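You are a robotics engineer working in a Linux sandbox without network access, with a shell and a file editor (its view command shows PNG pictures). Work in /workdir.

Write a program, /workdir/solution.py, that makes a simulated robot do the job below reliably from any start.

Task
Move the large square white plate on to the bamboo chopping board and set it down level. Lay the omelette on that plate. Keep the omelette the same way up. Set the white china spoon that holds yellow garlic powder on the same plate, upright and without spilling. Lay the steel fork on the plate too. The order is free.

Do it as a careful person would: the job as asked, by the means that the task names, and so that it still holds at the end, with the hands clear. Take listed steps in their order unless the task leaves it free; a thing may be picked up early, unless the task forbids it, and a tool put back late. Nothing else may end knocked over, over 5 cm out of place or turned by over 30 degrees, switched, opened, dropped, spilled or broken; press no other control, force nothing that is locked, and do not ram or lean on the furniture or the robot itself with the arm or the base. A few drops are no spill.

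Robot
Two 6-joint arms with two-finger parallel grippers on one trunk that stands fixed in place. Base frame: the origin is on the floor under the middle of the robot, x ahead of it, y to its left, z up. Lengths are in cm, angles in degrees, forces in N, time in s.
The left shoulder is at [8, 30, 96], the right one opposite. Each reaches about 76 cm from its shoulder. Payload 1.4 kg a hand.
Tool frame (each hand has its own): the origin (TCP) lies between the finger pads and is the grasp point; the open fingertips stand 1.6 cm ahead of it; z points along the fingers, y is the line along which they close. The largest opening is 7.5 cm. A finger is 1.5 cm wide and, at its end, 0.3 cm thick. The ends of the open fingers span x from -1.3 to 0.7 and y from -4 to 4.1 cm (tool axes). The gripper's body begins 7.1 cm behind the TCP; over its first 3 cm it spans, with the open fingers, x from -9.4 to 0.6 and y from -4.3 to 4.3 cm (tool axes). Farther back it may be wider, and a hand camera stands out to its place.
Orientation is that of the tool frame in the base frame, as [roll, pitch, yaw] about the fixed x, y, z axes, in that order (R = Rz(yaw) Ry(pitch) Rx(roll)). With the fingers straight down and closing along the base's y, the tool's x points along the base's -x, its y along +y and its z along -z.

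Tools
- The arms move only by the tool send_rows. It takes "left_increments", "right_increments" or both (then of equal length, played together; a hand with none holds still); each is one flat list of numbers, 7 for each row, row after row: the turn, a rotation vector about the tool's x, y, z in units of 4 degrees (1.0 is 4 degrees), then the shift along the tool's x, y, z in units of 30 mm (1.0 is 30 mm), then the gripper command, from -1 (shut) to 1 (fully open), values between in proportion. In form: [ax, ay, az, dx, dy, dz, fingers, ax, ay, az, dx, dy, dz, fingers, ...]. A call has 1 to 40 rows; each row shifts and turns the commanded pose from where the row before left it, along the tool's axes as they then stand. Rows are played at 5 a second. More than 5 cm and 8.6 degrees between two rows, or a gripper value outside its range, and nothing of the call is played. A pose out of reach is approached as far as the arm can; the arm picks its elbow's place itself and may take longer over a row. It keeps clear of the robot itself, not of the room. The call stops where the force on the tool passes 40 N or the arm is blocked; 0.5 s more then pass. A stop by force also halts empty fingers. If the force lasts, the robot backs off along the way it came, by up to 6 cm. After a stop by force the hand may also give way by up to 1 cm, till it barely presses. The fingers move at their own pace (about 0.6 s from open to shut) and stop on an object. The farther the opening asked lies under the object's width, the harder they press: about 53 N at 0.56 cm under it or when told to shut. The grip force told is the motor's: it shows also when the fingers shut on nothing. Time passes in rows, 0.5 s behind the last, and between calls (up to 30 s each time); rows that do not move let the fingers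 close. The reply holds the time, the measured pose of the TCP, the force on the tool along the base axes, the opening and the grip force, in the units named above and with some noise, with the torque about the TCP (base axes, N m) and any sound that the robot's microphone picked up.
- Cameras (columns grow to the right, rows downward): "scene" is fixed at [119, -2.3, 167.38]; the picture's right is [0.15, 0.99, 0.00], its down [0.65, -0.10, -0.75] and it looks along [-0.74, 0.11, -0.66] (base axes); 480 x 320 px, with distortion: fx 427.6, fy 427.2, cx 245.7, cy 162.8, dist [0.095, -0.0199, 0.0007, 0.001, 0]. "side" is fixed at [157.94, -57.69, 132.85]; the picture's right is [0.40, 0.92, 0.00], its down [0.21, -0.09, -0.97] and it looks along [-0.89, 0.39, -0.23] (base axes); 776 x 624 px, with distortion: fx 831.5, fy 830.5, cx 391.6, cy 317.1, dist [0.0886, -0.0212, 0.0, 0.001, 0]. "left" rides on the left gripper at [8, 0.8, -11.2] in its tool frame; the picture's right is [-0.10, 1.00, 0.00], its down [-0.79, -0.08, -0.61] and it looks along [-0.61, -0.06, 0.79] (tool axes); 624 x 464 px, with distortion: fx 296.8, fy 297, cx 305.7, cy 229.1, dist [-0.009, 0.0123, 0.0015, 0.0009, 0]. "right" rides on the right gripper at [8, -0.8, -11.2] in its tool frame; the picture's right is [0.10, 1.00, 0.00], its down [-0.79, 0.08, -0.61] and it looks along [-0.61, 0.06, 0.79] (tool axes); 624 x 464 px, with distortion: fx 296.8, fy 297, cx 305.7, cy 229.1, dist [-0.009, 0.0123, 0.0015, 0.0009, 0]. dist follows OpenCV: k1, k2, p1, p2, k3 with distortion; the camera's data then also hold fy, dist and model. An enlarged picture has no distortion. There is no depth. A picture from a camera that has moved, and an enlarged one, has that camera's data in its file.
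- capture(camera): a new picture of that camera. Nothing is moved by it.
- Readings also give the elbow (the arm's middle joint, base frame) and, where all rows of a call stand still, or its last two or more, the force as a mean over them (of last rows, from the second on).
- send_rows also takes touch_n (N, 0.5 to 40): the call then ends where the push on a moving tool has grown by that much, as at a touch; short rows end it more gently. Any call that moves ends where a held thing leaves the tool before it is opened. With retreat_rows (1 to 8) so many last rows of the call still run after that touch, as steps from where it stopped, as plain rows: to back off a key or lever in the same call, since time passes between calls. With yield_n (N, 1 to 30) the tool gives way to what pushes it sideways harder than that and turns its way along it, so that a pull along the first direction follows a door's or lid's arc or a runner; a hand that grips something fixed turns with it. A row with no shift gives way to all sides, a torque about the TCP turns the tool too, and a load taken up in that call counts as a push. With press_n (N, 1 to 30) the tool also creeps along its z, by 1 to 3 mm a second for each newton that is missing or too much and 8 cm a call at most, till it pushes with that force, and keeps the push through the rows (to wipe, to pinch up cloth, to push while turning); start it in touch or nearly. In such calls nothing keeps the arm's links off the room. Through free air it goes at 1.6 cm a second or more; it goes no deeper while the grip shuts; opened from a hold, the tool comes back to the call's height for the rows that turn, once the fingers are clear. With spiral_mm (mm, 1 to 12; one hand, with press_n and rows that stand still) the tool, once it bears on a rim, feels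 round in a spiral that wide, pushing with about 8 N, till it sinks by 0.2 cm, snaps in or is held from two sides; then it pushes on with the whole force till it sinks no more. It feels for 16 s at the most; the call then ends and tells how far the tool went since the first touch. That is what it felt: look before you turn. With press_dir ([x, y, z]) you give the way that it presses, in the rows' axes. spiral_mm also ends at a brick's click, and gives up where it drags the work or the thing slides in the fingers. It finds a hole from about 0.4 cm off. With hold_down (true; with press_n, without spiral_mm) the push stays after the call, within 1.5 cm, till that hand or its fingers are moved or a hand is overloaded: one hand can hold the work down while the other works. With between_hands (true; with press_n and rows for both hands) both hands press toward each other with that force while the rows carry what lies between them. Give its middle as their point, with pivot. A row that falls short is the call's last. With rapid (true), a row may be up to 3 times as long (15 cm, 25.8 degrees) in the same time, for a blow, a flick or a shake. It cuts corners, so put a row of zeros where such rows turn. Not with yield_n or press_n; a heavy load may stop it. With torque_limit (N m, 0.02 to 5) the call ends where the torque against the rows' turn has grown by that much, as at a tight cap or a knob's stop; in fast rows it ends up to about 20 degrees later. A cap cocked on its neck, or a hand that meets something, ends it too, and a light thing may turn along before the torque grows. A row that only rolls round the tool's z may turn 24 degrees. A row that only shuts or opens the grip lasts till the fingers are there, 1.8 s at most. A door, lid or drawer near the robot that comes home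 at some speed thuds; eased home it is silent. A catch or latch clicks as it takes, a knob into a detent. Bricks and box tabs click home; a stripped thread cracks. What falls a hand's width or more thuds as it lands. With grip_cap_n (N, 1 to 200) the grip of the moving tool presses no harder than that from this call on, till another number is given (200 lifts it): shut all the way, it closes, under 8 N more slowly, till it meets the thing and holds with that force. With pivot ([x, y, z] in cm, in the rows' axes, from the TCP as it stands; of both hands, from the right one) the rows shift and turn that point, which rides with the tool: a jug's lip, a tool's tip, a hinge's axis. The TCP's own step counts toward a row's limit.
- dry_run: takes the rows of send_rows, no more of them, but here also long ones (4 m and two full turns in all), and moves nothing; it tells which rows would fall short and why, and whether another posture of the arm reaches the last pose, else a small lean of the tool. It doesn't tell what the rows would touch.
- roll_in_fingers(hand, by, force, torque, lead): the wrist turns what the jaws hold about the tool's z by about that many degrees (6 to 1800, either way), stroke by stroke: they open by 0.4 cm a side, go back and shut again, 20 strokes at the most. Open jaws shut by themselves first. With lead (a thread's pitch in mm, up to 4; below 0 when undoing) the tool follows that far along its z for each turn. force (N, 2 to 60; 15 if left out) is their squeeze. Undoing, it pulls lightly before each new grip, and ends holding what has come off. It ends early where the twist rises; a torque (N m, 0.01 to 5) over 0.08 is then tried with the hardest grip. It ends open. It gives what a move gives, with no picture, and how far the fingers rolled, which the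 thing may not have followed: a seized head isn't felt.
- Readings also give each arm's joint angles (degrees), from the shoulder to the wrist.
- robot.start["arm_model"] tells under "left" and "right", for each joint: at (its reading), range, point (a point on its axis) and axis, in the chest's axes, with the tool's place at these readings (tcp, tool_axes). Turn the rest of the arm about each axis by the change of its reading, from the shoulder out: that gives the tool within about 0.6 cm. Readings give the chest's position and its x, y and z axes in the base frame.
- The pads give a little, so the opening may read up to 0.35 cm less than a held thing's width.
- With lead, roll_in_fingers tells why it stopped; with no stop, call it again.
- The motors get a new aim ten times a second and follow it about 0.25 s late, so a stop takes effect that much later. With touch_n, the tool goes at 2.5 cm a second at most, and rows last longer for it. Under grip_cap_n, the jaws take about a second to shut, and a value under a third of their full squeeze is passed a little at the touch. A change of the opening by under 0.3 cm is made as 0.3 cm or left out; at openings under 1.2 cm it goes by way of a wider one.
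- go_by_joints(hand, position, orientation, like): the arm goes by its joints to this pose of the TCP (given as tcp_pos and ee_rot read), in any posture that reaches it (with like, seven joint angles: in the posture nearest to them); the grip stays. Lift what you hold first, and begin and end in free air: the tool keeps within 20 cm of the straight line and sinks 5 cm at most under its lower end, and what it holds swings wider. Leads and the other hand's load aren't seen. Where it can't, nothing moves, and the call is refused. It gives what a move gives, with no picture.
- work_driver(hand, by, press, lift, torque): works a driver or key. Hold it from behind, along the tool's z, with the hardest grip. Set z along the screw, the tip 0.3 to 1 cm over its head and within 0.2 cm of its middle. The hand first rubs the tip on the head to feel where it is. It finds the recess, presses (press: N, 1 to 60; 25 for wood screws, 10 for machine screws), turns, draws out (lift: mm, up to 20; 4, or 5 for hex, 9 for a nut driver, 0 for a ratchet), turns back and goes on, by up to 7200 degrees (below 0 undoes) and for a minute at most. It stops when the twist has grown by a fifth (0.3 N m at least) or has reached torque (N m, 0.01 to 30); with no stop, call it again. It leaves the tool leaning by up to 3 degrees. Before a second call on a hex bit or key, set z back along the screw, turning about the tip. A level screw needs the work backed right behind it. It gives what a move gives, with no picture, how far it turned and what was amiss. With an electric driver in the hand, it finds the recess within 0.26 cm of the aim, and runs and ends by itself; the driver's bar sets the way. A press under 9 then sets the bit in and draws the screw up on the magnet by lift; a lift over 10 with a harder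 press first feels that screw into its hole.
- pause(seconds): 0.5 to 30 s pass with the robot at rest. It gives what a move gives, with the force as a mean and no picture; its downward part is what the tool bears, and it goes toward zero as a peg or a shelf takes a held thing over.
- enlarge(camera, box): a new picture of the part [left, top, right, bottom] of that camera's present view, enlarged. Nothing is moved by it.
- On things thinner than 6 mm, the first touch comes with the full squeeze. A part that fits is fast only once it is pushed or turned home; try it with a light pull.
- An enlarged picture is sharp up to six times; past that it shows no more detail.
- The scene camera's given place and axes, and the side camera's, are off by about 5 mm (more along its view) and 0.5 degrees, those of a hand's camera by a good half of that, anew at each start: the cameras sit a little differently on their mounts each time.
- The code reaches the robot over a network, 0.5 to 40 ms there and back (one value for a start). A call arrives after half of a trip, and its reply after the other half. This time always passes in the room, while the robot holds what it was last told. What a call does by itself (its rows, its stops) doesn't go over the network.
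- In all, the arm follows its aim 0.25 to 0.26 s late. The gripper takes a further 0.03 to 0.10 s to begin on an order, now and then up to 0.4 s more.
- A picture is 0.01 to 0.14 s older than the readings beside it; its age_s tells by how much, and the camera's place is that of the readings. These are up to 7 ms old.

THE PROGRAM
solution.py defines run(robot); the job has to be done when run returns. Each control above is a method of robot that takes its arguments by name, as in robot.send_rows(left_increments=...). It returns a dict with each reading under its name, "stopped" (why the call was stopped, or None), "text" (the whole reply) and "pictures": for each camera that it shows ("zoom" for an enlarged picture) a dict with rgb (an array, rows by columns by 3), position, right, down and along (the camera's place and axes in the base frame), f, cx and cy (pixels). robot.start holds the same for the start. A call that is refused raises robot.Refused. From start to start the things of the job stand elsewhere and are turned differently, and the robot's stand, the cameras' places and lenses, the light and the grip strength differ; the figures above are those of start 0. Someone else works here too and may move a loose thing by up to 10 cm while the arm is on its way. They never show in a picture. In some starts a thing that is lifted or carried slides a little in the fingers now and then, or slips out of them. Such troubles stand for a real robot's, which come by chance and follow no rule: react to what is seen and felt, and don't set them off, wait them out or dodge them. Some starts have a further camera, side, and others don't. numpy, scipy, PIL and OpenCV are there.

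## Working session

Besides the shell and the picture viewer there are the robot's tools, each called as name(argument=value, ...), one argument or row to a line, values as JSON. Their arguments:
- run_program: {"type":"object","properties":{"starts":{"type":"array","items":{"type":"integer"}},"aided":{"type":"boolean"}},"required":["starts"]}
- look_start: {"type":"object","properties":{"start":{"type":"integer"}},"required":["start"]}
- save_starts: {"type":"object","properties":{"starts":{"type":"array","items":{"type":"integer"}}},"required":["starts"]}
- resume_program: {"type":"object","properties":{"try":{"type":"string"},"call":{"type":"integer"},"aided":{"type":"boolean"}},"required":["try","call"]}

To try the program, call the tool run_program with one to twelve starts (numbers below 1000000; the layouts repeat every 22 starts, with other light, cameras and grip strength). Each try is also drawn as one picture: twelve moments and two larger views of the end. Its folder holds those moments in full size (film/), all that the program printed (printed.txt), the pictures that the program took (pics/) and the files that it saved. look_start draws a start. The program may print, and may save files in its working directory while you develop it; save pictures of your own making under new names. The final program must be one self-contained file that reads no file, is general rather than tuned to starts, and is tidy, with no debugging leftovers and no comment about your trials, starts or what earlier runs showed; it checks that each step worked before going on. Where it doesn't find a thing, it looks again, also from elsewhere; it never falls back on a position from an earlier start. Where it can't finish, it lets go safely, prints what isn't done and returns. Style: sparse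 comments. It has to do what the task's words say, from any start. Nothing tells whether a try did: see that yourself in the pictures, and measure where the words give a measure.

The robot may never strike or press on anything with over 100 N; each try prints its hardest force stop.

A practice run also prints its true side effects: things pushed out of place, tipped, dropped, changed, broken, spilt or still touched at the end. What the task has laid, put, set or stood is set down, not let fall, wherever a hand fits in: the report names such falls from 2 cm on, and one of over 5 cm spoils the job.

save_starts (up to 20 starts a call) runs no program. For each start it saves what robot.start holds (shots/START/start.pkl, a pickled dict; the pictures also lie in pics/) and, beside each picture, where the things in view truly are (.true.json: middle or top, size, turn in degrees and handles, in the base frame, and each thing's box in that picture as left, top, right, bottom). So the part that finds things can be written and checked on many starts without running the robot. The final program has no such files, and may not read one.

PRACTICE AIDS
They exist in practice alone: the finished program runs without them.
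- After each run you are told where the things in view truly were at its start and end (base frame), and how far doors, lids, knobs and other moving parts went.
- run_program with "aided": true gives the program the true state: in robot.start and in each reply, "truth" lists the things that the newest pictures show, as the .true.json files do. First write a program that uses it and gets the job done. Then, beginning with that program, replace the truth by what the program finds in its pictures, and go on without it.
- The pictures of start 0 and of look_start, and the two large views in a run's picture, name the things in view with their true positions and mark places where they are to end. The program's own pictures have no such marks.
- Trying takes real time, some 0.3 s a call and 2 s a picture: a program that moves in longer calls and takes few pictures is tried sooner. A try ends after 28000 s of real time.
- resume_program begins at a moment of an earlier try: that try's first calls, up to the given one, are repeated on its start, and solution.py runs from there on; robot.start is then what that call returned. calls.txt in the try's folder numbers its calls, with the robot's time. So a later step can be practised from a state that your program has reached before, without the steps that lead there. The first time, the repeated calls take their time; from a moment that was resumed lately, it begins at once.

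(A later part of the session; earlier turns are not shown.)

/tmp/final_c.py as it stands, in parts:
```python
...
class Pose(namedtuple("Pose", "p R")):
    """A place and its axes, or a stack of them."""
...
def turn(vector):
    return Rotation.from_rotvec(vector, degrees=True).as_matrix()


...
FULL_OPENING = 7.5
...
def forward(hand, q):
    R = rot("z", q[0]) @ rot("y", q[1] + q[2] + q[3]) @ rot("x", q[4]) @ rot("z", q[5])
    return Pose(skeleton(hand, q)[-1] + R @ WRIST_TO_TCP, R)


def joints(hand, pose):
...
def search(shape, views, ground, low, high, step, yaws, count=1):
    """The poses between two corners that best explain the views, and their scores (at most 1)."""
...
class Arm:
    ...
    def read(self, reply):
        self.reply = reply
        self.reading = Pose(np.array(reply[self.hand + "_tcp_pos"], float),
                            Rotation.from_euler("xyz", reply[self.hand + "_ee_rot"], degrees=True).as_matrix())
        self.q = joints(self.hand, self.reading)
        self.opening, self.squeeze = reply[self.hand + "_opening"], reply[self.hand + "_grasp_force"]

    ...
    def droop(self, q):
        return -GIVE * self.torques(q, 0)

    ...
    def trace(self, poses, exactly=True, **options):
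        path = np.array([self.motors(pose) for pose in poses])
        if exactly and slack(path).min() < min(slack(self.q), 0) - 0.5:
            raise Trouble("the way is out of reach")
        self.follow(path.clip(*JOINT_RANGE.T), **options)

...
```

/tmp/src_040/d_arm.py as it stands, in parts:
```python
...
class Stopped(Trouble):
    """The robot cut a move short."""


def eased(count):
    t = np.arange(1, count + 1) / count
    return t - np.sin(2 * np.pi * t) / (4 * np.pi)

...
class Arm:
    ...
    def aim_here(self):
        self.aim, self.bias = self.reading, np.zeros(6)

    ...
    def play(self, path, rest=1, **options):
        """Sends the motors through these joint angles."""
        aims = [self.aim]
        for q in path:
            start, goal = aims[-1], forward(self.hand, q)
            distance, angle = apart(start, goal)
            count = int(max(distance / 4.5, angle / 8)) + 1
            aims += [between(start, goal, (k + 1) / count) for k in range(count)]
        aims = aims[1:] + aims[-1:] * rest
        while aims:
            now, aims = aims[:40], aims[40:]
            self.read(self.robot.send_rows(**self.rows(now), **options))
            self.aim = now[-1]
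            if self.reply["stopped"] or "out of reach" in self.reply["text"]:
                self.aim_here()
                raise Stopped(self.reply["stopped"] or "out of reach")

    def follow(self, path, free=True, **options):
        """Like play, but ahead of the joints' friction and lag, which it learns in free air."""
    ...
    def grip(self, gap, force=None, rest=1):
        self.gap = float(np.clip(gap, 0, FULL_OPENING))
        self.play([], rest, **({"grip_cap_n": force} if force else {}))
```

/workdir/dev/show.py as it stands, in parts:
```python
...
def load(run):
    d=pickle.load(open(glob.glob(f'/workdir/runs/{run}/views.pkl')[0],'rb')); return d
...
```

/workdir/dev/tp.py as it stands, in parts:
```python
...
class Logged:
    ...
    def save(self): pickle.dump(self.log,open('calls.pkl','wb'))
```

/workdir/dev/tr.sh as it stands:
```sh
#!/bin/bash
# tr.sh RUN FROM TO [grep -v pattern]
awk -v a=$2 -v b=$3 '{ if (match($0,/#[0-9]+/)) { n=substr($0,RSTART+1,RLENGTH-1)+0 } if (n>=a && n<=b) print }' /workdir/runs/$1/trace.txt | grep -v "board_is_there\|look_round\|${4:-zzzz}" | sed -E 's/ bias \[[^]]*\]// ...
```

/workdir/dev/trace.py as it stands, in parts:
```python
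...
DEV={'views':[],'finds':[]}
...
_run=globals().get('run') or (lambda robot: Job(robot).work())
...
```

```bash
cd /workdir; cat > dev/replay.py <<'E'
# replay.py RUN START : feeds a try's pictures to the traced program
import sys,glob,json,pickle,numpy as np
from PIL import Image
run_dir,start=sys.argv[1:3]
src=''.join(open(f).read() for f in sorted(glob.glob(sys.argv[3]+'/[a-z]_*.py' if len(sys.argv)>3 else '/workdir/src/[a-z]_*.py')))
exec(src+open('/workdir/dev/tp.py').read()+open('/workdir/dev/trace.py').read())
def pic(f):
    d=json.load(open(f[:-4]+'.json')); d['rgb']=np.array(Image.open(f).convert('RGB')); return d
class End(Exception): pass
class Fake:
    class Refused(Exception): pass
    def __init__(s):
        s.start=pickle.load(open(f'/workdir/shots/{start}/start.pkl','rb'))
        s.start['pictures']={c:pic(f'/workdir/runs/{run_dir}/pics/000_{c}.png') for c in('scene','left','right')}
        s.files=[f for f in sorted(glob.glob(f'/workdir/runs/{run_dir}/pics/*.png')) if '/000_' not in f]
        s.state={k:v for k,v in s.start.items() if k not in('pictures','truth')}
    def next(s,kind):
        if not s.files: raise End
        f=s.files.pop(0)
        if not f.endswith(kind+'.png'): raise End('out of step at '+f+' wanted '+kind)
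        print('   pic',f.split('/')[-1]); return pic(f)
    def capture(s,camera): return dict(s.state,pictures={camera:s.next(camera)})
    def enlarge(s,camera,box): return dict(s.state,pictures={'zoom':s.next('zoom')})
    def dry_run(s,**k): return dict(text='every row is in reach')
    def send_rows(s,**k):
        for h,a in DEV['job'].arms.items():
            if h+'_increments' in k:
                rows=np.array(k[h+'_increments']).reshape(-1,7); P=a.aim
                for r in rows: P=P@Pose(r[3:6]*3,turn(r[:3]*4))
                q=joints(h,P); P=forward(h,q-a.droop(q))
                s.state[h+'_tcp_pos']=P.p; s.state[h+'_ee_rot']=Rotation.from_matrix(P.R).as_euler('xyz',degrees=True)
                w=DEV['job'].at_work; width={'plate':0.4,'omelette':4.5,'fork':0.8,'spoon':4.1}[w[1]] if w else 0
                s.state[h+'_opening']=max(a.gap,width); s.state[h+'_grasp_force']=6*(a.gap<width)
        return dict(s.state,stopped=None,text='')
DEV['robot']=R=Logged(Fake())
try: _run(R)
except End as e: print('END',e)
pickle.dump({k:DEV[k] for k in ('views','finds')},open('/tmp/views.pkl','wb'))
E
timeout 500 python3 dev/replay.py 042_start516 516 > /tmp/replay.txt 2>&1; grep -v "glide\|settle\|travel\|grip \|board_is" /tmp/replay.txt | sed -E 's/ +/ /g' | cut -c1-200 | head -120
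```

```text
 pic 005_zoom.png
#5 find board 1v (50.40 13.24 90.00 y1) score 0.34
#5 find plate 1v (51.25 -11.60 91.80 y0) score 0.22
 pic 006_zoom.png
#6 survey .
 pic 011_left.png
 pic 015_left.png
 pic 018_left.png
 pic 022_left.png
 pic 025_left.png
 pic 029_left.png
 pic 030_zoom.png
#26 calibrate left [-0.05 -0.51 0.87 -2.33 0.32 0.28 0.72 0.43 -0.04 0.5 -1.18 0.2 0.35 0.09 -0.15 -0.01 0.02] [0.32, 1.09, 0.67, 0.17, 0.77, 0.31, 0.43] t=0.0
 pic 033_zoom.png
#29 find plate 1v (51.45 -11.50 91.80 y-1) score 0.41
 pic 034_zoom.png
 pic 035_zoom.png
 pic 036_zoom.png
 pic 038_zoom.png
#33 find fork 3v (39.20 44.00 90.03 y83) score 0.30
 pic 039_zoom.png
#34 find fork 1v (39.32 44.00 90.03 y82) score 0.23
#34 find spoon 3v (57.96 41.00 90.00 y38) score 0.43
 pic 040_zoom.png
#35 find spoon 1v (57.96 41.00 90.00 y38) score 0.47
#35 find omelette 3v (48.00 33.22 90.00 y24) score 0.49
 pic 041_zoom.png
#36 find omelette 1v (47.98 33.20 90.00 y24) score 0.51
#36 seek . .
#36 look_round .
#37 plate_plan . -> plan m=-0.17 lean=0 bank=78 hold=(-10.96 0.90 2.12 y90) place=(50.39 12.04 91.75 y-1)
 pic 048_zoom.png
#41 find plate 1v (51.45 -11.40 91.80 y0) score 0.48
#41 plate_has_moved . . 0.80 -> False
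 pic 054_zoom.png
#48 find plate 1v (51.45 -11.40 91.80 y0) score 0.44
#48 plate_has_moved . . 0.80 -> False
 pic 062_zoom.png
#60 move_plate .
 pic 072_zoom.png
#63 find plate 1v (50.49 11.64 91.80 y0) score 0.63
 pic 073_zoom.png
 pic 074_zoom.png
#65 find fork 1v (39.48 44.00 90.03 y81) score 0.29
 pic 075_zoom.png
#66 find spoon 1v (57.96 41.00 90.00 y38) score 0.54
 pic 076_zoom.png
#67 find omelette 1v (48.10 33.20 90.00 y24) score 0.58
#67 look_round .
#67 laying_plan . left fork -> plan m=-0.12 lean=25 bank=0 hold=(-0.84 0.00 1.89 y-180) place=(50.68 12.10 93.65 y-22)
#67 laying_plan . left spoon -> plan m=-0.13 lean=25 bank=0 hold=(-0.34 -0.00 1.92 y-180) place=(52.67 15.61 92.98 y-22)
#67 laying_plan . left omelette -> plan m=-0.24 lean=25 bank=0 hold=(-0.34 0.00 1.92 y-180) place=(49.70 7.10 93.29 y-22)
#67 next_thing . -> omelette
#68 laying_plan . left omelette -> plan m=-0.24 lean=25 bank=0 hold=(-0.34 0.00 1.92 y-180) place=(49.70 7.10 93.29 y-22)
 pic 081_left.png
 pic 082_zoom.png
#72 find omelette 2v (48.10 33.32 90.00 y22) score 0.56
#72 find fork 2v (39.16 44.08 90.03 y83) score 0.35
#72 find spoon 2v (58.04 41.24 90.00 y41) score 0.33
#72 close_in . omelette -> plan m=-0.24 lean=25 bank=0 hold=(-0.34 0.00 1.92 y-180) place=(49.70 7.10 93.29 y-22)
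#73 aim (48.10 33.32 90.00 y22)
 pic 086_left.png
 pic 087_zoom.png
#76 find omelette 2v (48.10 33.32 90.00 y22) score 0.56
#76 aim (48.34 33.44 90.00 y22)
#78 lower miss [-0.01 -0.2 -0.02] [-0.2 0.1 -0.6] z=91.90 bias [-0.11 -0.3 -0.28 0.25 0.17 0.14] F=[-0.7, -0.4, -0.1] o=7.5
#79 lay . omelette !! End out of step at /workdir/runs/042_start516/pics/098_zoom.png wanted left
END out of step at /workdir/runs/042_start516/pics/098_zoom.png wanted left
```

```bash
cd /workdir; awk 'NR>=60 && NR<=125{printf "%s:%s:%s  ", $1,$2,$4} END{print ""}' runs/042_start516/calls.txt; echo; awk 'NR>=60 && NR<=100{printf "%s:%s:%s  ", $1,$2,$4} END{print ""}' runs/043_start516/calls.txt; W=170 dev/tr.sh 043_start516 64 92 "TRUE\|laying"; python3 - <<'E'
import pickle
L=pickle.load(open('runs/043_start516/calls.pkl','rb'))
for i in range(73,90):
    n,k,r=L[i]
    if n=='send_rows': print(i+1,len(k['left_increments'])//7,k['left_increments'][-1],r['left_opening'],r['left_grasp_force'],r['time'])
E
```

```text
60:93.6:enlarge  61:93.9:enlarge  62:93.9:enlarge  63:94.1:enlarge  64:94.7:enlarge  65:98.7:send_rows  66:99.4:dry_run  67:102.5:send_rows  68:102.5:capture  69:102.5:enlarge  70:107.1:send_rows  71:108.6:send_rows  72:108.6:capture  73:108.7:enlarge  74:110.9:send_rows  75:112.6:send_rows  76:116.0:send_rows  77:117.5:send_rows  78:119.2:send_rows  79:120.7:send_rows  80:120.8:dry_run  81:123.9:send_rows  82:123.9:enlarge  83:124.3:enlarge  84:124.3:enlarge  85:124.6:enlarge  86:125.5:enlarge  87:128.9:send_rows  88:129.6:dry_run  89:132.7:send_rows  90:132.7:capture  91:132.8:enlarge  92:137.9:send_rows  93:139.4:send_rows  94:139.4:capture  95:139.5:enlarge  96:141.7:send_rows  97:143.4:send_rows  98:144.3:send_rows  99:147.8:send_rows  100:149.3:send_rows  101:151.0:send_rows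  102:152.5:send_rows  103:152.5:dry_run  104:155.6:send_rows  105:155.6:enlarge  106:156.1:enlarge  107:156.1:enlarge  108:156.4:enlarge  109:157.2:enlarge  110:160.8:send_rows  111:161.4:dry_run  112:164.5:send_rows  113:164.5:capture  114:164.6:enlarge  115:169.2:send_rows  116:170.7:send_rows  117:170.7:capture  118:170.8:enlarge  119:173.2:send_rows  120:174.9:send_rows  121:175.8:send_rows  122:179.5:send_rows  123:181.0:send_rows  124:182.7:send_rows  125:184.2:send_rows  

60:97.5:send_rows  61:97.5:enlarge  62:97.8:enlarge  63:97.9:enlarge  64:98.5:enlarge  65:98.8:enlarge  66:102.5:send_rows  67:103.2:dry_run  68:106.3:send_rows  69:106.3:capture  70:106.3:enlarge  71:111.7:send_rows  72:113.0:send_rows  73:113.0:capture  74:113.1:enlarge  75:115.5:send_rows  76:117.2:send_rows  77:121.5:send_rows  78:121.5:capture  79:121.6:enlarge  80:124.7:send_rows  81:125.6:send_rows  82:126.9:send_rows  83:134.6:send_rows  84:134.6:capture  85:134.7:enlarge  86:136.5:send_rows  87:138.6:send_rows  88:139.9:send_rows  89:141.9:send_rows  90:143.6:send_rows  91:144.9:send_rows  92:144.9:dry_run  93:149.4:send_rows  94:149.5:enlarge  95:150.0:enlarge  96:150.0:enlarge  97:151.0:enlarge  98:151.5:enlarge  99:156.8:send_rows  100:159.3:dry_run  
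#64 find omelette 1v (47.98 33.20 90.00 y24) score 0.58 off [ 0.04 -0.05 0. ] 2
#65 find fork 1v (39.40 43.92 90.03 y81) score 0.33 off [ 0.4 -0.27 0.03] -2
#65 next_thing . -> omelette
#66 grip (7.5,) o=7.49 f=0.1 z=105.08
#68 travel miss [-0.16 0.43 -0.32] [-0.1 0.5 -0.1] z=97.33 F=[-4.7, 1.2, -1.1] o=7.49
#70 find omelette 2v (47.98 33.32 90.00 y22) score 0.59 off [0.04 0.07 0. ] -0
#70 find spoon 2v (57.88 41.00 90.00 y39) score 0.40 off [-0.02 -0.01 0. ] 1
#70 find fork 2v (39.08 44.24 90.03 y84) score 0.32 off [0.08 0.05 0.03] 1
#70 close_in . omelette -> plan m=-0.24 lean=25 bank=0 hold=(-0.34 -0.00 1.92 y-180) place=(49.80 7.10 93.29 y-22)
#71 grip (7.5,) o=7.49 f=0.1 z=97.36
#71 aim (47.98 33.32 90.00 y22)
#72 glide miss [ 0.22 -0.11 0.34] [ 0.1 -0.3 0.3] z=95.06 F=[0.9, -1.1, 1.8] o=7.49
#74 find omelette 2v (47.98 33.32 90.00 y22) score 0.60 off [0.04 0.07 0. ] -0
#74 aim (47.98 33.32 90.00 y22)
#75 glide miss [ 0.03 -0.09 0.12] [-0. -0.2 -0.3] z=92.75 F=[-0.5, -0.5, 2.1] o=7.49
#76 glide miss [-0.05 -0.09 -0.07] [-0.1 0.1 -0.2] z=91.85 F=[0.1, -0.7, 2.5] o=7.49
#76 lower miss [-0.05 -0.09 -0.07] [-0.1 0.1 -0.2] z=91.85 F=[0.1, -0.7, 2.5] o=7.49
#77 grip (3.9, 6) o=3.76 f=1.5 z=91.81
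#79 find omelette 2v (47.86 32.96 90.00 y22) score 0.43 off [-0.08 -0.19 -0.1 ] 9
#79 look_at_hold (-0.33 -0.06 1.81 y180)
#80 glide miss [-0.11 -0.04 -1.05] [-0.1 1.2 -0. ] z=96.98 F=[0.2, 0.3, -2.7] o=3.76
#81 settle miss [-0.01 0.14 -0.32] [-0.1 0.8 0.3] z=97.71 F=[1.3, -0.8, -1.7] o=3.76
#82 grip (3.5,) o=3.37 f=1.6 z=97.74
#85 find plate 2v (50.59 11.44 91.80 y1) score 0.42 off [ 0.06 -0.1 0.1 ] 1
#85 plate_has_moved . . 1.50 -> False
#85 find omelette 2v (49.61 8.39 97.11 y-24) score 0.21 off [-0.2 1.26 0.71] -5
#85 look_at_hold (-0.33 -0.06 1.81 y180)
#86 glide miss [0.16 0.18 0.1 ] [-0.1 -0.2 0.4] z=99.02 F=[-5.6, 3.1, -2.7] o=3.37
#87 glide miss [ 0.16 0.11 -0.45] [0.3 0.6 0.1] z=95.43 F=[5.1, -0.9, 0.5] o=3.37
#88 glide miss [0.14 0.13 0. ] [0. 0.1 0.1] z=95.19 F=[6.2, -2.6, 0.9] o=3.37
#88 lower miss [0.14 0.13 0. ] [0. 0.1 0.1] z=95.19 F=[6.2, -2.6, 0.9] o=3.37
#89 grip (6.6000000000000005,) o=6.57 f=0.0 z=95.15
#90 glide miss [ 0.02 -0.2 0.52] [-0.4 -0.9 -0.4] z=98.27 F=[-5.9, 3.0, -2.9] o=6.57
#91 glide miss [ 0.15 -0.18 -0.15] [ 0.1 -0.3 -0.4] z=100.76 F=[0.7, -0.6, -2.8] o=6.57
#91 lay . omelette
75 7 1.0 7.49 0.1 115.5
76 6 1.0 7.49 0.0 117.2
77 7 0.040000000000000036 3.76 1.5 121.5
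80 11 0.040000000000000036 3.76 1.1 124.7
81 2 0.040000000000000036 3.76 1.1 125.6
82 3 -0.06666666666666665 3.37 1.6 126.9
83 36 -0.06666666666666665 3.37 1.7 134.6
86 3 -0.06666666666666665 3.37 0.9 136.5
87 8 -0.06666666666666665 3.37 1.1 138.6
88 4 -0.06666666666666665 3.37 1.0 139.9
89 4 0.7600000000000002 6.57 0.0 141.9
90 6 0.7600000000000002 6.57 0.0 143.6
```

```bash
cd /workdir; cat > solution.py <<'E'
def show(r):
    print(r['time'],r['stopped'],r['left_opening'],r['left_grasp_force'],r['left_tcp_pos'],r['left_wrist_force'],'|',' '.join(l for l in r['text'].split('\n') if not l.startswith(('left_','right_','chest','time')))[:300])
    print([ (t['name'],t['centre']) for t in r.get('truth') or [] if t['name']=='omelette'])
def run(robot):
    show(robot.start)
    show(robot.send_rows(left_increments=[0,0,0,0,0,0,0.04]*7,grip_cap_n=6))
    show(robot.capture(camera='left'))
    for g in (3.9,3.5,3.1):
        show(robot.send_rows(left_increments=[0,0,0,0,0,0,2*g/7.5-1]*4))
    show(robot.capture(camera='left'))
E
```

```text
(no output)
```

resume_program(
  try="runs/042_start516",
  call=75,
  aided=true,
)

```text
start 516: the program crashed; ended at 116 s after 2 calls; force stops 0; side effects: omelette is still touched; picture: runs/045_start516/film.png
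truly, at the start (base frame, cm): square dinner plate middle [50.0, -12.0, 93.1], turned -90.0 degrees; chopping board top [50.7, 10.5, 91.7], turned 0.0 degrees; omelette middle [46.5, 33.0, 91.0]; china garlic spoon middle [55.0, 39.7, 91.4], turned 38.0 degrees; fork middle [37.5, 43.9, 91.1], turned 83.0 degrees; bamboo chopping board middle [49.0, 13.0, 90.9], turned 0.0 degrees; kitchen scale tare button middle [39.4, -17.5, 91.9], slid to -0.0 (shut 0.0, open 0.2); kitchen scale middle [48.0, -12.0, 90.9], turned -90.0 degrees
truly, at the end (base frame, cm): square dinner plate middle [49.0, 11.3, 93.0], turned -90.0 degrees; chopping board top [50.7, 10.5, 91.7], turned 0.0 degrees; omelette middle [46.6, 32.8, 91.0]; china garlic spoon middle [55.0, 39.7, 91.4], turned 38.0 degrees; fork middle [37.5, 43.9, 91.1], turned 83.0 degrees; bamboo chopping board middle [49.0, 13.0, 90.9], turned 0.0 degrees; china salt spoon middle [73.5, 46.9, 91.6], turned -57.0 degrees; kitchen scale tare button middle [39.4, -17.5, 91.9], slid to -0.0 (shut 0.0, open 0.2); flat woven place mat middle [82.9, 30.2, 90.1], its own corners [[62.0, 47.5, 90.1], [74.6, 4.3, 90.1], [103.6, 12.8, 90.1], [91.0, 56.0, 90.1]], 100% lying open; kitchen scale middle [48.0, -12.0, 90.9], turned -90.0 degrees
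truly, parts that move: kitchen scale tare button slides from 0 (shut) to 2 (open) mm: -0 at the start, -0 to -0 on the way, -0 at the end; top right island drawer slides from 0 (shut) to 475 (open) mm: 0 at the start, 0 to 0 on the way, 0 at the end; second right island drawer slides from 0 (shut) to 475 (open) mm: 0 at the start, 0 to 0 on the way, 0 at the end; island cupboard door turns from 0 (shut) to 108 (open) degrees: 0 at the start, 0 to 0 on the way, 0 at the end
112.6 None 7.49 0.1 [46.5, 32.88, 91.33] [0.3, -0.2, 3.3] | left joints allow a turn about the tool's z of: [140.0, -100.0]
[('omelette', [46.5, 33.0, 91.0])]
116.0 stopped in row 2 (left hand): the held thing left the tool; the commanded pose is now the measured one 3.8 1.9 [46.68, 32.81, 91.32] [-0.7, 0.4, 0.2] | left joints allow a turn about the tool's z of: [140.0, -100.0] stopped in row 2 (left hand): the held thing left the tool; the commanded pose is now the measured one
[('omelette', [46.6, 32.8, 91.0])]
Traceback (most recent call last):
  File "solution.py", line 7, in run
    show(robot.capture(camera='left'))
    ~~~~^^^^^^^^^^^^^^^^^^^^^^^^^^^^^^
  File "solution.py", line 2, in show
    print(r['time'],r['stopped'],r['left_opening'],r['left_grasp_force'],r['left_tcp_pos'],r['left_wrist_force'],'|',' '.join(l for l in r['text'].split('\n') if not l.startswith(('left_','right_','chest','time')))[:300])
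          ~^^^^^^^^
KeyError: 'time'
```

```bash
cd /workdir; cp /tmp/final_c.py solution.py; python3 - <<'E'
import glob,pickle,numpy as np
n=0;G=[]
for f in sorted(glob.glob('runs/0[1-4]*/calls.pkl')):
    try: L=pickle.load(open(f,'rb'))
    except Exception as e: continue
    n+=1
    for i,(name,k,r) in enumerate(L):
        if name!='send_rows' or 'left_increments' not in k: continue
        rows=np.array(k['left_increments']).reshape(-1,7); gap=(rows[-1,6]+1)*3.75
        if k.get('grip_cap_n')==6: G.append((r['left_opening'],r['left_grasp_force']))
        if r.get('stopped') and 'left the' in r['stopped']:
            nxt=[(round(x[2]['left_opening'],2),x[2]['left_grasp_force']) for x in L[i+1:i+4] if x[0]=='send_rows']
            print(f.split('/')[1],i+1,'still' if np.abs(rows[:,:6]).max()<1e-6 else 'move',len(rows),r['stopped'][11:17],'gap %.1f'%gap,r['left_opening'],r['left_grasp_force'],nxt)
print(n); G=np.array(G); print(len(G),np.percentile(G,[0,5,25,50,75,95,100],axis=0).T)
E
```

```text
013_start11 99 move 21 row 8  gap 0.0 1.18 0.0 [(5.03, 0.0), (5.03, 0.0), (5.03, 0.0)]
015_start44 80 move 2 row 2  gap 0.0 0.0 0.9 [(1.7, 0.1), (1.7, 0.1), (1.7, 0.0)]
015_start48 82 move 40 row 29 gap 0.0 0.0 40.8 [(1.69, 0.0), (1.69, 0.1), (1.69, 0.0)]
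015_start64 79 move 40 row 23 gap 0.0 0.03 0.0 [(1.73, 0.0), (1.73, 0.1), (1.73, 0.0)]
016_start69 244 move 37 row 37 gap 0.0 3.36 0.1 [(0.0, 46.0), (2.43, 0.1), (2.43, 0.0)]
016_start86 147 move 28 row 8  gap 0.0 0.0 38.4 [(1.7, 0.1), (1.7, 0.0), (1.7, 0.0)]
017_start69 151 move 26 row 10 gap 0.0 0.0 45.9 [(0.0, 46.2), (1.71, 0.2), (1.71, 0.0)]
017_start90 153 move 20 row 7  gap 0.0 0.0 44.4 [(0.0, 44.5), (1.69, 0.1), (1.69, 0.1)]
018_start60 182 move 4 row 4  gap 0.0 1.92 0.1 [(0.0, 27.2), (4.94, 0.0), (4.94, 0.0)]
019_start115 132 move 40 row 15 gap 0.0 0.0 39.8 [(0.0, 40.1), (1.69, 0.0), (1.69, 0.0)]
025_start201 148 move 32 row 11 gap 0.0 2.87 0.0 [(0.0, 33.6), (4.98, 0.0), (4.98, 0.1)]
025_start265 185 move 39 row 12 gap 0.0 0.0 39.2 [(0.0, 39.7), (1.71, 0.1), (1.71, 0.1)]
039_start448 145 move 4 row 4  gap 0.0 2.32 0.1 [(0.0, 9.7), (5.02, 0.2), (5.02, 0.0)]
041_start67 113 move 40 row 8  gap 0.0 0.0 0.0 [(0.0, 0.0), (1.71, 0.1), (1.71, 0.1)]
043_start514 147 move 29 row 26 gap 0.0 1.23 0.0 [(0.0, 32.8), (5.02, 0.1), (5.02, 0.1)]
131
169 [[3.71  3.724 3.75  3.77  3.9   3.936 3.95 ]
 [0.    0.7   1.2   1.5   1.8   2.16  2.6  ]]
```

```bash
cd /workdir; cat > solution.py <<'E'
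import numpy as np
from scipy.spatial.transform import Rotation
def show(r):
    print(r['time'],r['stopped'],r['left_opening'],r['left_grasp_force'],r['left_tcp_pos'],[ t['centre'] for t in r.get('truth') or [] if t['name']=='omelette'])
    return r
def run(robot):
    r=show(robot.start)
    R=Rotation.from_euler('xyz',r['left_ee_rot'],degrees=True).as_matrix()
    up=R.T@[0,0,1.0]; side=R.T@[0,1.0,0]
    show(robot.send_rows(left_increments=[0,0,0,0,0,0,0.04]*7,grip_cap_n=6))
    show(robot.send_rows(left_increments=[0,0,0,0,0,0,0.04]*7,grip_cap_n=6))
    robot.capture(camera='left')
    for k in range(3): show(robot.send_rows(left_increments=[0,0,0,*map(float,up*0.5/3),0.04]*4))
    robot.capture(camera='left')
    for s in (1,-1): show(robot.send_rows(left_increments=[0,0,0,*map(float,s*side*0.5/3),0.04]*10))
    robot.capture(camera='left')
    for k in range(3): show(robot.send_rows(left_increments=[0,0,0,*map(float,-up*0.5/3),0.04]*4))
    show(robot.send_rows(left_increments=[0,0,0,0,0,0,1]*4))
E
```

```text
(no output)
```

resume_program(
  try="runs/042_start516",
  call=75,
  aided=true,
)

```text
start 516: the program ran to its end; ended at 132 s after 14 calls; force stops 0; side effects: none; picture: runs/046_start516/film.png
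truly, at the start (base frame, cm): square dinner plate middle [50.0, -12.0, 93.1], turned -90.0 degrees; chopping board top [50.7, 10.5, 91.7], turned 0.0 degrees; omelette middle [46.5, 33.0, 91.0]; china garlic spoon middle [55.0, 39.7, 91.4], turned 38.0 degrees; fork middle [37.5, 43.9, 91.1], turned 83.0 degrees; bamboo chopping board middle [49.0, 13.0, 90.9], turned 0.0 degrees; kitchen scale tare button middle [39.4, -17.5, 91.9], slid to -0.0 (shut 0.0, open 0.2); kitchen scale middle [48.0, -12.0, 90.9], turned -90.0 degrees
truly, at the end (base frame, cm): square dinner plate middle [49.0, 11.3, 93.0], turned -90.0 degrees; chopping board top [50.7, 10.5, 91.7], turned 0.0 degrees; omelette middle [46.6, 33.0, 91.0]; china garlic spoon middle [55.0, 39.7, 91.4], turned 38.0 degrees; fork middle [37.5, 43.9, 91.1], turned 83.0 degrees; bamboo chopping board middle [49.0, 13.0, 90.9], turned 0.0 degrees; china salt spoon middle [73.5, 46.9, 91.6], turned -57.0 degrees; kitchen scale tare button middle [39.4, -17.5, 91.9], slid to -0.0 (shut 0.0, open 0.2); flat woven place mat middle [82.9, 30.2, 90.1], its own corners [[62.0, 47.5, 90.1], [74.6, 4.3, 90.1], [103.6, 12.8, 90.1], [91.0, 56.0, 90.1]], 100% lying open
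truly, parts that move: kitchen scale tare button slides from 0 (shut) to 2 (open) mm: -0 at the start, -0 to -0 on the way, -0 at the end
112.6 None 7.49 0.1 [46.5, 32.88, 91.33] [[46.5, 33.0, 91.0]]
116.0 stopped in row 2 (left hand): the held thing left the tool; the commanded pose is now the measured one 3.8 1.9 [46.68, 32.81, 91.32] [[46.6, 32.8, 91.0]]
117.9 None 3.76 1.4 [46.68, 32.81, 91.32] [[46.6, 32.8, 91.0]]
119.2 None 3.76 1.8 [46.37, 32.8, 92.37] [[46.3, 32.8, 91.4]]
120.5 None 3.76 1.5 [46.4, 32.75, 94.4] [[46.3, 32.8, 93.2]]
121.8 None 3.76 1.2 [46.46, 32.81, 96.43] [[46.5, 32.8, 95.2]]
124.4 None 3.76 1.2 [46.22, 37.67, 97.1] [[46.2, 37.7, 95.7]]
126.9 None 3.76 1.5 [46.78, 32.92, 96.88] [[46.8, 33.0, 95.5]]
128.2 None 3.76 0.9 [46.5, 32.89, 95.11] [[46.5, 33.0, 93.8]]
129.5 None 3.76 1.1 [46.45, 32.9, 93.38] [[46.4, 33.0, 92.1]]
130.8 None 3.76 1.5 [46.71, 32.9, 91.89] [[46.6, 33.0, 91.1]]
132.3 None 7.46 0.0 [46.63, 32.9, 91.71] [[46.6, 33.0, 91.0]]
```

```bash
cd /workdir; cp /tmp/final_c.py solution.py; awk 'NR>=296 && NR<=330{printf "%s:%s:%s  ", $1,$2,$4} END{print ""}' runs/042_start516/calls.txt
```

```text
296:426.5:capture  297:426.6:enlarge  298:428.8:send_rows  299:430.5:send_rows  300:431.4:send_rows  301:435.7:send_rows  302:435.7:capture  303:435.7:enlarge  304:438.2:send_rows  305:439.1:send_rows  306:440.0:send_rows  307:441.5:send_rows  308:444.6:send_rows  309:446.1:send_rows  310:447.9:send_rows  311:449.4:send_rows  312:449.4:dry_run  313:452.5:send_rows  314:452.5:enlarge  315:453.0:enlarge  316:453.0:enlarge  317:453.9:enlarge  318:456.0:enlarge  319:456.1:enlarge  320:456.1:enlarge  321:456.5:enlarge  322:458.2:send_rows  323:459.2:dry_run  324:462.4:send_rows  325:462.4:capture  326:462.4:enlarge  327:463.5:send_rows  328:465.0:send_rows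  329:465.0:capture  330:465.0:enlarge  
```

```bash
cd /workdir; python3 - <<'E'
p='src/d_arm.py'; s=open(p).read()
def sub(a,b):
    global s
    assert s.count(a)==1,a; s=s.replace(a,b)
sub('''    """The robot cut a move short."""
''','''    """The robot cut a move short."""


class Slipped(Stopped):
    """It did so because it felt the held thing go."""
''')
sub('''            if self.reply["stopped"] or "out of reach" in self.reply["text"]:
                self.aim_here()
                raise Stopped(self.reply["stopped"] or "out of reach")
''','''            if self.reply["stopped"] or "out of reach" in self.reply["text"]:
                self.aim_here()
                why = self.reply["stopped"] or "out of reach"
                raise Slipped(why) if "left the tool" in why else Stopped(why)
''')
sub('''        self.gap = float(np.clip(gap, 0, FULL_OPENING))
        self.play([], rest, **({"grip_cap_n": force} if force else {}))
''','''        """Moves the fingers all the way, even if a soft thing shifts between them."""
        self.gap = float(np.clip(gap, 0, FULL_OPENING))
        for _ in range(3):
            with contextlib.suppress(Slipped):
                return self.play([], rest, **({"grip_cap_n": force} if force else {}))
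''')
open(p,'w').write(s)
E
python3 dev/build.py; python3 -c "import solution"
for s in 514 515; do python3 - $s <<'E'
import glob,sys
from PIL import Image, ImageDraw
s=sys.argv[1]
fs=sorted(glob.glob(f'runs/042_start{s}/pics/*_left.png'))[7:]
W,H=200,149
M=Image.new('RGB',(W*8,H*((len(fs)+7)//8)))
for k,f in enumerate(fs):
    im=Image.open(f).convert('RGB'); im.thumbnail((W,H)); ImageDraw.Draw(im).text((4,4),s+' '+f.split('/')[-1],fill='red')
    M.paste(im,(k%8*W,k//8*H))
M.save(f'/tmp/seq{s}.png')
E
done; cat > dev/hands.py <<'E'
# hands.py RUNDIR... : the left hand's pictures after calibration
import glob,sys
from PIL import Image, ImageDraw
W,H,N=178,132,9
rows=[]
for r in sys.argv[1:]:
    fs=sorted(glob.glob(f'/workdir/runs/{r}/pics/*_left.png'))[7:]
    rows+=[fs[k:k+N] for k in range(0,len(fs),N)]
M=Image.new('RGB',(W*N,H*len(rows)))
for j,row in enumerate(rows):
    for k,f in enumerate(row):
        im=Image.open(f).convert('RGB'); im.thumbnail((W,H)); ImageDraw.Draw(im).text((4,4),f.split('/')[-3][9:]+' '+f.split('/')[-1][:3],fill='red')
        M.paste(im,(k*W,j*H))
M.save('/tmp/seq.png')
E
python3 dev/hands.py 042_start509 042_start514 042_start515
```

```text
(no output)
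```

View /tmp/seq.png

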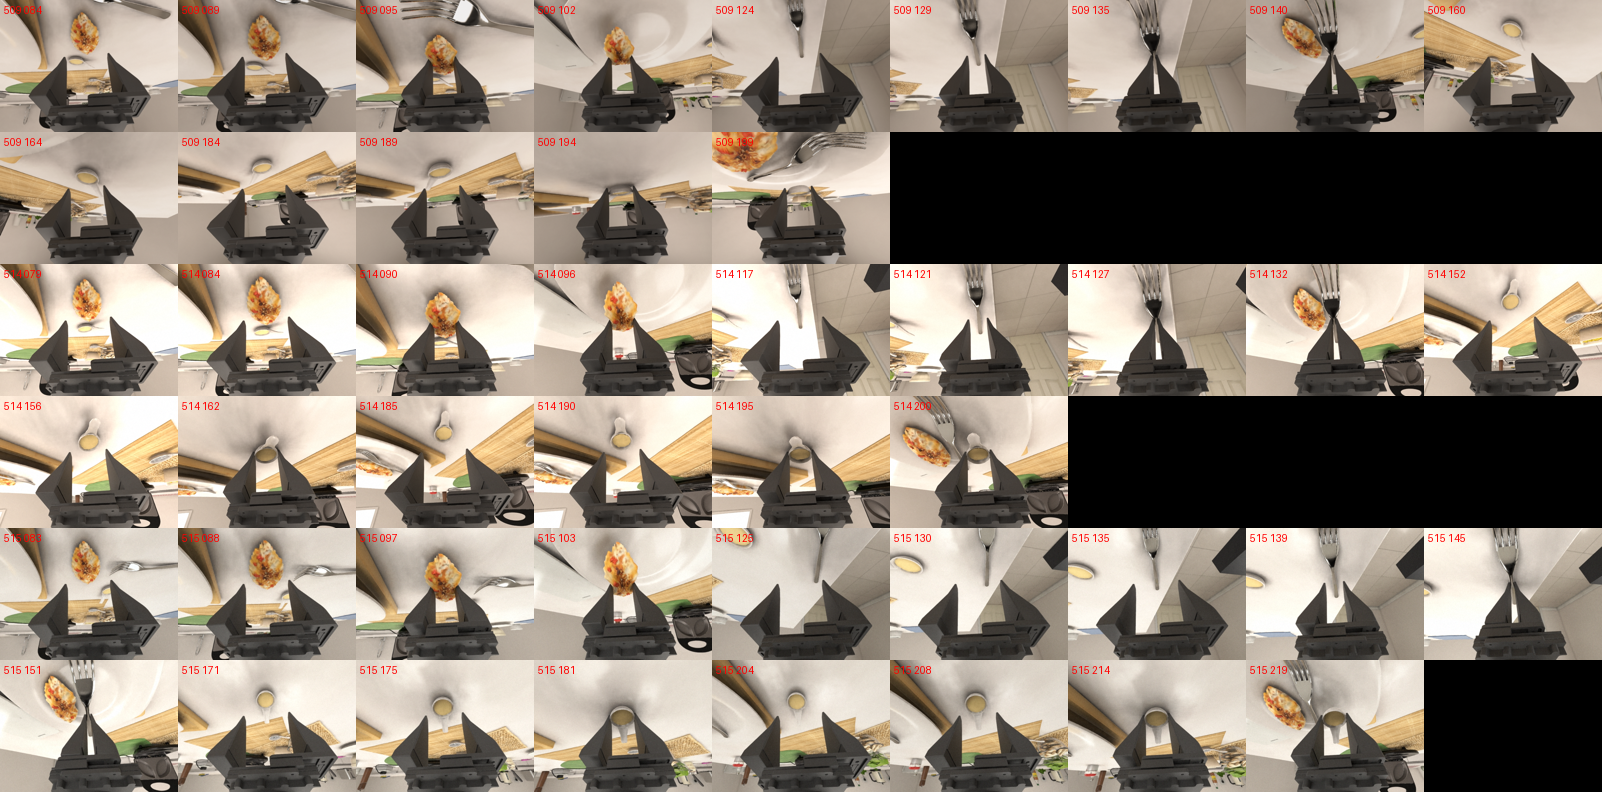

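```bash
cd /workdir; W=170 dev/tr.sh 043_start509 130 175 "laying\|find fork\|find omel\|find plate\|plate_has"; echo; W=170 dev/tr.sh 040_start400 148 180 "laying\|find fork\|find omel\|find plate\|plate_has"; grep -l "spoon is not in the fingers" runs/0[2-4]*/trace.txt
```

```text
#133 find spoon 1v (62.48 37.08 90.00 y-88) score 0.49 off [ 0.23 -0.07 0. ] 2
#134 next_thing . -> spoon
#135 grip (7.5,) o=7.5 f=0.1 z=105.04
#137 travel miss [-0.02 0.09 0.39] [-0.1 -0.2 -0.3] z=98.15 F=[-10.8, 1.0, -3.0] o=7.5
#139 find spoon 2v (62.32 37.00 90.00 y-90) score 0.34 off [ 0.07 -0.15 0. ] 0
#139 close_in . spoon -> plan m=-1.53 lean=35 bank=-8 hold=(0.35 -0.29 2.32 y-24) place=(55.46 20.18 92.80 y164)
#140 grip (6.0,) o=6.01 f=0.1 z=98.10
#140 aim (62.32 37.00 90.00 y-90)
#141 glide miss [-0.07 -0.33 0.04] [ 0.2 -0.1 0.1] z=95.16 F=[-4.5, -1.2, -0.1] o=6.01
#143 find spoon 2v (62.16 37.08 90.00 y-91) score 0.33 off [-0.09 -0.07 0. ] -1
#143 aim (61.84 36.68 90.00 y-91)
#144 glide miss [ 0.01 -0.22 -0.78] [-0.3 0.9 -0. ] z=92.25 F=[7.8, -1.3, 1.5] o=6.01
#145 glide miss [-0. -0.18 -0.3 ] [-0. 0.5 -0.4] z=92.03 F=[8.4, 0.2, 2.3] o=6.01
#145 lower miss [-0. -0.18 -0.3 ] [-0. 0.5 -0.4] z=92.03 F=[8.4, 0.2, 2.3] o=6.01
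 TRUE #146 spoon [64.6, 39.6, 91.4] yaw 163.0 tilt 0
#146 grip (0, 15) o=0.03 f=0.1 z=92.35
#146 lay . spoon !! Lost the spoon is not in the fingers
#147 grip (5.0,) o=4.99 f=0.1 z=92.54
#148 glide miss [ 0.02 -0.06 0.66] [ 0.1 -0.9 -0.2] z=95.80 F=[-4.8, -0.6, -1.3] o=4.99
#149 glide miss [-0.03 0.25 -0.26] [-0. -0.1 -0.1] z=97.52 F=[2.2, 0.3, -0.9] o=4.99
#149 let_go .
#151 travel miss [-0.06 -0.05 0.43] [ 0.3 -0.4 0.2] z=105.43 F=[3.0, -0.8, 1.8] o=4.99
#155 find spoon 1v (63.20 39.24 90.00 y162) score 0.45 off [0.08 0.06 0. ] -1
#156 next_thing . -> spoon
#157 grip (7.5,) o=7.5 f=0.0 z=105.36
#159 travel miss [-0.12 0.13 0.41] [ 0. -0.2 0.1] z=97.55 F=[-3.2, -0.4, -0.2] o=7.5
#161 find spoon 2v (63.04 39.24 90.00 y162) score 0.37 off [-0.08 0.06 0. ] -1
#161 close_in . spoon -> plan m=-0.27 lean=40 bank=0 hold=(0.49 0.00 1.84 y-0) place=(55.46 20.28 92.99 y164)
#162 grip (6.0,) o=6.01 f=0.1 z=97.54
#162 aim (63.04 39.24 90.00 y162)
#163 glide miss [0.05 0.32 0.49] [ 0. -0.8 0.1] z=95.13 F=[-2.3, 0.0, 1.6] o=6.01
#165 find spoon 2v (62.96 39.32 90.00 y162) score 0.35 off [-0.16 0.14 0. ] -1
#165 aim (62.72 39.56 90.00 y162)
#166 glide miss [-0.23 0.05 -0.77] [-0.2 1. 0.2] z=91.67 F=[-5.0, -1.3, -2.0] o=6.01
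#167 glide miss [ 0.06 0.15 -0.25] [0. 0. 0.3] z=91.50 F=[5.5, 1.9, 1.6] o=6.01
#167 lower miss [ 0.06 0.15 -0.25] [0. 0. 0.3] z=91.50 F=[5.5, 1.9, 1.6] o=6.01
 TRUE #168 spoon [64.5, 39.6, 91.5] yaw 163.0 tilt 1
#168 grip (0, 15) o=4.0 f=15.5 z=91.52
#170 find spoon 2v (63.04 39.16 90.00 y162) score 0.27 off [ 0.02 -0.02 0.1 ] -1
#170 look_at_hold (0.79 -0.08 1.52 y-0)
 TRUE #171 spoon [64.5, 39.6, 92.6] yaw 163.0 tilt 1
#171 glide miss [-0.03 0.1 -0.22] [-0.1 0. 0.1] z=92.63 F=[-5.0, -0.2, -1.5] o=4.0
 TRUE #172 spoon [56.9, 20.8, 96.3] yaw 164.0 tilt 2
#174 find spoon 2v (55.48 20.48 95.03 y165) score 0.19 off [-0. 0.15 0.33] 1
#174 look_at_hold (0.71 -0.12 1.52 y-2)
 TRUE #175 spoon [56.9, 20.5, 96.3] yaw 162.0 tilt 1
#175 glide miss [ 0.01 -0.12 -0.1 ] [0.1 0.5 0.1] z=96.45 F=[5.5, -1.0, 1.9] o=4.0

#148 grip (7.5,) o=7.47 f=0.0 z=105.24
#150 travel miss [-0.12 0.03 -0.11] [-0.2 0.1 -0.2] z=97.22 F=[-6.7, 0.7, -1.7] o=7.47
#152 find spoon 2v (61.16 49.16 90.00 y100) score 0.20 off [-0.3 -0.14 0. ] 3
#152 close_in . spoon -> plan m=-2.10 lean=44 bank=-8 hold=(-0.37 0.39 2.23 y148) place=(56.75 21.07 92.88 y-15)
#153 grip (6.0,) o=5.97 f=0.1 z=97.21
#153 aim (61.16 49.16 90.00 y100)
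#154 glide miss [ 0.27 -0.24 -0.7 ] [ 0.2 0.5 -0.1] z=94.33 F=[7.3, 0.6, 1.2] o=5.97
#156 find spoon 2v (61.40 49.24 90.00 y95) score 0.13 off [-0.06 -0.06 0. ] -2
#156 aim (61.40 49.24 90.00 y95)
#157 glide miss [ 0.03 -0.26 -0.12] [-0.1 0.3 0.1] z=92.81 F=[7.1, 0.7, 1.3] o=5.97
#158 glide miss [ 0.13 -0.19 0.11] [-0.2 -0.1 -0.3] z=92.34 F=[5.5, 0.9, 0.8] o=5.97
#158 lower miss [ 0.13 -0.19 0.11] [-0.2 -0.1 -0.3] z=92.34 F=[5.5, 0.9, 0.8] o=5.97
 TRUE #159 spoon [62.5, 45.6, 91.5] yaw 66.0 tilt 1
#159 grip (0, 15) o=0.23 f=16.3 z=92.30
#159 lay . spoon !! Lost the spoon is not in the fingers
 TRUE #160 spoon [62.5, 45.6, 91.4] yaw 65.0 tilt 0
#160 grip (5.0,) o=4.97 f=0.0 z=92.36
#161 glide miss [-0.03 0.15 -0.13] [-0.1 0. 0.1] z=94.83 F=[-1.4, 0.3, -3.0] o=4.97
#162 glide miss [ 0.09 0.27 -0.12] [-0.2 0.3 -0.3] z=97.28 F=[3.9, 1.0, 0.2] o=4.97
#162 let_go .
#164 travel miss [-0.24 0.07 -0.18] [ 0.2 -1. 0.4] z=104.82 F=[2.6, -1.2, 2.2] o=4.97
#168 find spoon 1v (63.16 47.56 90.00 y61) score 0.26 off [ 0.12 -0.08 0. ] -4
#169 next_thing . -> spoon
#170 grip (7.5,) o=7.47 f=0.1 z=104.80
#172 travel miss [ 0.01 -0.09 0.37] [ 0.3 -0.7 0.3] z=97.28 F=[2.7, 0.3, 1.3] o=7.47
#174 find spoon 2v (62.76 47.64 90.00 y67) score 0.24 off [-0.28 -0. 0. ] 2
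#174 close_in . spoon -> plan m=-0.69 lean=45 bank=0 hold=(-0.52 0.09 1.79 y170) place=(55.91 21.81 93.17 y-15)
#175 grip (6.0,) o=6.0 f=0.0 z=96.90
#175 aim (62.76 47.64 90.00 y67)
#176 glide miss [-0.02 -0.32 -0.01] [ 0. -0.1 -0.5] z=94.59 F=[2.2, -0.7, 1.5] o=6.0
#178 find spoon 2v (62.84 47.48 90.00 y64) score 0.15 off [-0.2 -0.16 0. ] -1
#178 aim (62.84 47.48 90.00 y64)
#179 glide miss [ 0.02 -0.29 -0.99] [-0.1 1.4 0.1] z=91.40 F=[7.5, 0.9, 0.4] o=6.0
#180 glide miss [ 0.11 -0.12 -0.22] [-0.4 0.4 -0.3] z=91.47 F=[5.5, -0.3, 1.0] o=6.0
#180 lower miss [ 0.11 -0.12 -0.22] [-0.4 0.4 -0.3] z=91.47 F=[5.5, -0.3, 1.0] o=6.0
runs/040_start400/trace.txt
runs/043_start509/trace.txt
```

```bash
cd /workdir; W=150 dev/tr.sh 043_start514 138 160 "laying\|find fork\|find omel\|find plate\|plate_has"; python3 - <<'E'
import glob,re
for f in sorted(glob.glob('runs/0[2-4]*/trace.txt')):
    s=int(f.split('start')[1].split('/')[0]); L=open(f).read().split('\n')
    for i,l in enumerate(L):
        m=re.search(r'close_in . spoon -> plan m=(\S+) lean=(\S+) bank=(\S+) hold=\((\S+) (\S+) (\S+) y(\S+)\)',l)
        if not m: continue
        skew=(float(m[7])+90)%180-90
        g=[x for x in L[i:i+22] if 'grip (0, 15)' in x]
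        bad=[x for x in L[i:i+45] if 'lay . spoon' in x][:1]
        if abs(skew)>12 or abs(float(m[3]))>3 or (bad and '!!' in bad[0] and 'left the tool' in bad[0] and not any('DROP' in x for x in L[i:i+45])):
            print(f.split('/')[1],'L%d'%(s%22),m[1],'lean',m[2],'bank',m[3],'skew %.0f'%skew,g[0].split(')')[1] if g else '',bad[0].split('spoon',1)[1][:40] if bad else '')
E
```

```text
#138 glide miss [0.15 0.14 0.01] [-0.1 -0. 0.2] z=94.74 F=[0.1, 0.5, 1.8] o=6.07
#140 find spoon 2v (56.56 34.44 90.00 y-44) score 0.41 off [ 0.24 -0.33 0. ] 1
#140 aim (56.40 34.28 90.00 y-47)
#141 glide miss [-0.06 0.09 -0.75] [-0.4 1.1 0.1] z=91.87 F=[6.0, 1.6, 0.5] o=6.07
#142 glide miss [-0.04 0.17 -0.14] [-0.1 0.5 0.1] z=91.78 F=[1.5, 0.9, -1.2] o=6.07
#142 lower miss [-0.04 0.17 -0.14] [-0.1 0.5 0.1] z=91.78 F=[1.5, 0.9, -1.2] o=6.07
 TRUE #143 spoon [55.4, 36.5, 91.5] yaw -48.0 tilt 0
#143 grip (0, 15) o=3.96 f=14.5 z=91.83
#145 find spoon 2v (56.40 34.36 90.00 y-49) score 0.31 off [ 0.15 -0.24 0. ] -1
#145 look_at_hold (-0.38 0.09 1.83 y-168)
 TRUE #146 spoon [55.4, 36.5, 92.8] yaw -48.0 tilt 1
#146 glide miss [ 0. -0.12 0.13] [-0.1 -0.2 -0.1] z=93.16 F=[-3.6, -0.7, -1.8] o=3.96
 TRUE #147 spoon [50.9, 16.5, 94.0] yaw -22.0 tilt 14
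 #147 stopped in row 26 (left hand): the held thing left the tool; the commanded pose is now the measured one | left joints allow a turn about the too
#147 lay . spoon !! Stopped stopped in row 26 (left hand): the held thing left the tool; the commanded pose is now the measured one
#148 grip (0.0,) o=0.0 f=32.8 z=96.90
#149 grip (5.0,) o=5.02 f=0.1 z=96.89
#150 glide miss [-0. -0.19 0.12] [-0.2 -0.4 -0.2] z=99.61 F=[-5.0, 1.8, -2.9] o=5.02
#151 glide miss [ 0.05 -0.18 -0.68] [ 0.1 0.5 -0.2] z=101.94 F=[0.7, -0.5, -2.5] o=5.02
#151 let_go .
#153 travel miss [-0.17 -0.04 0.38] [ 0.3 -0.5 0.1] z=105.38 F=[1.5, 0.0, 3.3] o=5.02
#160 find spoon 3v (52.52 15.12 92.90 y-19) score 0.34 off [ 0.2 -0.12 1.3 ] 2
025_start201 L3 -1.74 lean 35 bank -8 skew -24  o=4.26 f=15.2 z=92.21  !! Stopped stopped in row 11 (left hand
025_start201 L3 -0.73 lean 30 bank 0 skew -20  o=4.12 f=13.5 z=91.59 
025_start219 L21 -0.71 lean 35 bank 0 skew -30  o=4.28 f=13.2 z=91.76 
025_start260 L18 -0.57 lean 45 bank 0 skew 20  o=4.09 f=10.5 z=91.69 
025_start265 L1 -0.89 lean 35 bank 0 skew 20  o=4.12 f=11.8 z=91.90 
039_start436 L18 -0.77 lean 40 bank 0 skew 30  o=4.23 f=13.9 z=91.78 
039_start448 L8 -0.78 lean 30 bank 0 skew 0  o=3.99 f=16.3 z=91.91  !! Stopped stopped in row 4 (left hand)
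039_start485 L1 -1.11 lean 35 bank 0 skew 20  o=4.0 f=12.5 z=91.68 
040_start400 L4 -2.10 lean 44 bank -8 skew -32  o=0.23 f=16.3 z=92.30  !! Lost the spoon is not in the fingers
040_start402 L6 -0.65 lean 30 bank 0 skew -20  o=3.94 f=12.1 z=91.88 
040_start403 L7 -0.74 lean 25 bank 0 skew 20  o=4.03 f=11.7 z=91.75 
041_start265 L1 -1.06 lean 35 bank 0 skew 20  o=4.19 f=11.2 z=91.88 
041_start67 L1 -0.78 lean 35 bank 0 skew 20  o=4.03 f=13.8 z=91.97 
043_start509 L3 -1.53 lean 35 bank -8 skew -24  o=0.03 f=0.1 z=92.35  !! Lost the spoon is not in the fingers
043_start514 L8 -0.29 lean 25 bank 0 skew 10  o=3.96 f=14.5 z=91.83  !! Stopped stopped in row 26 (left hand
```

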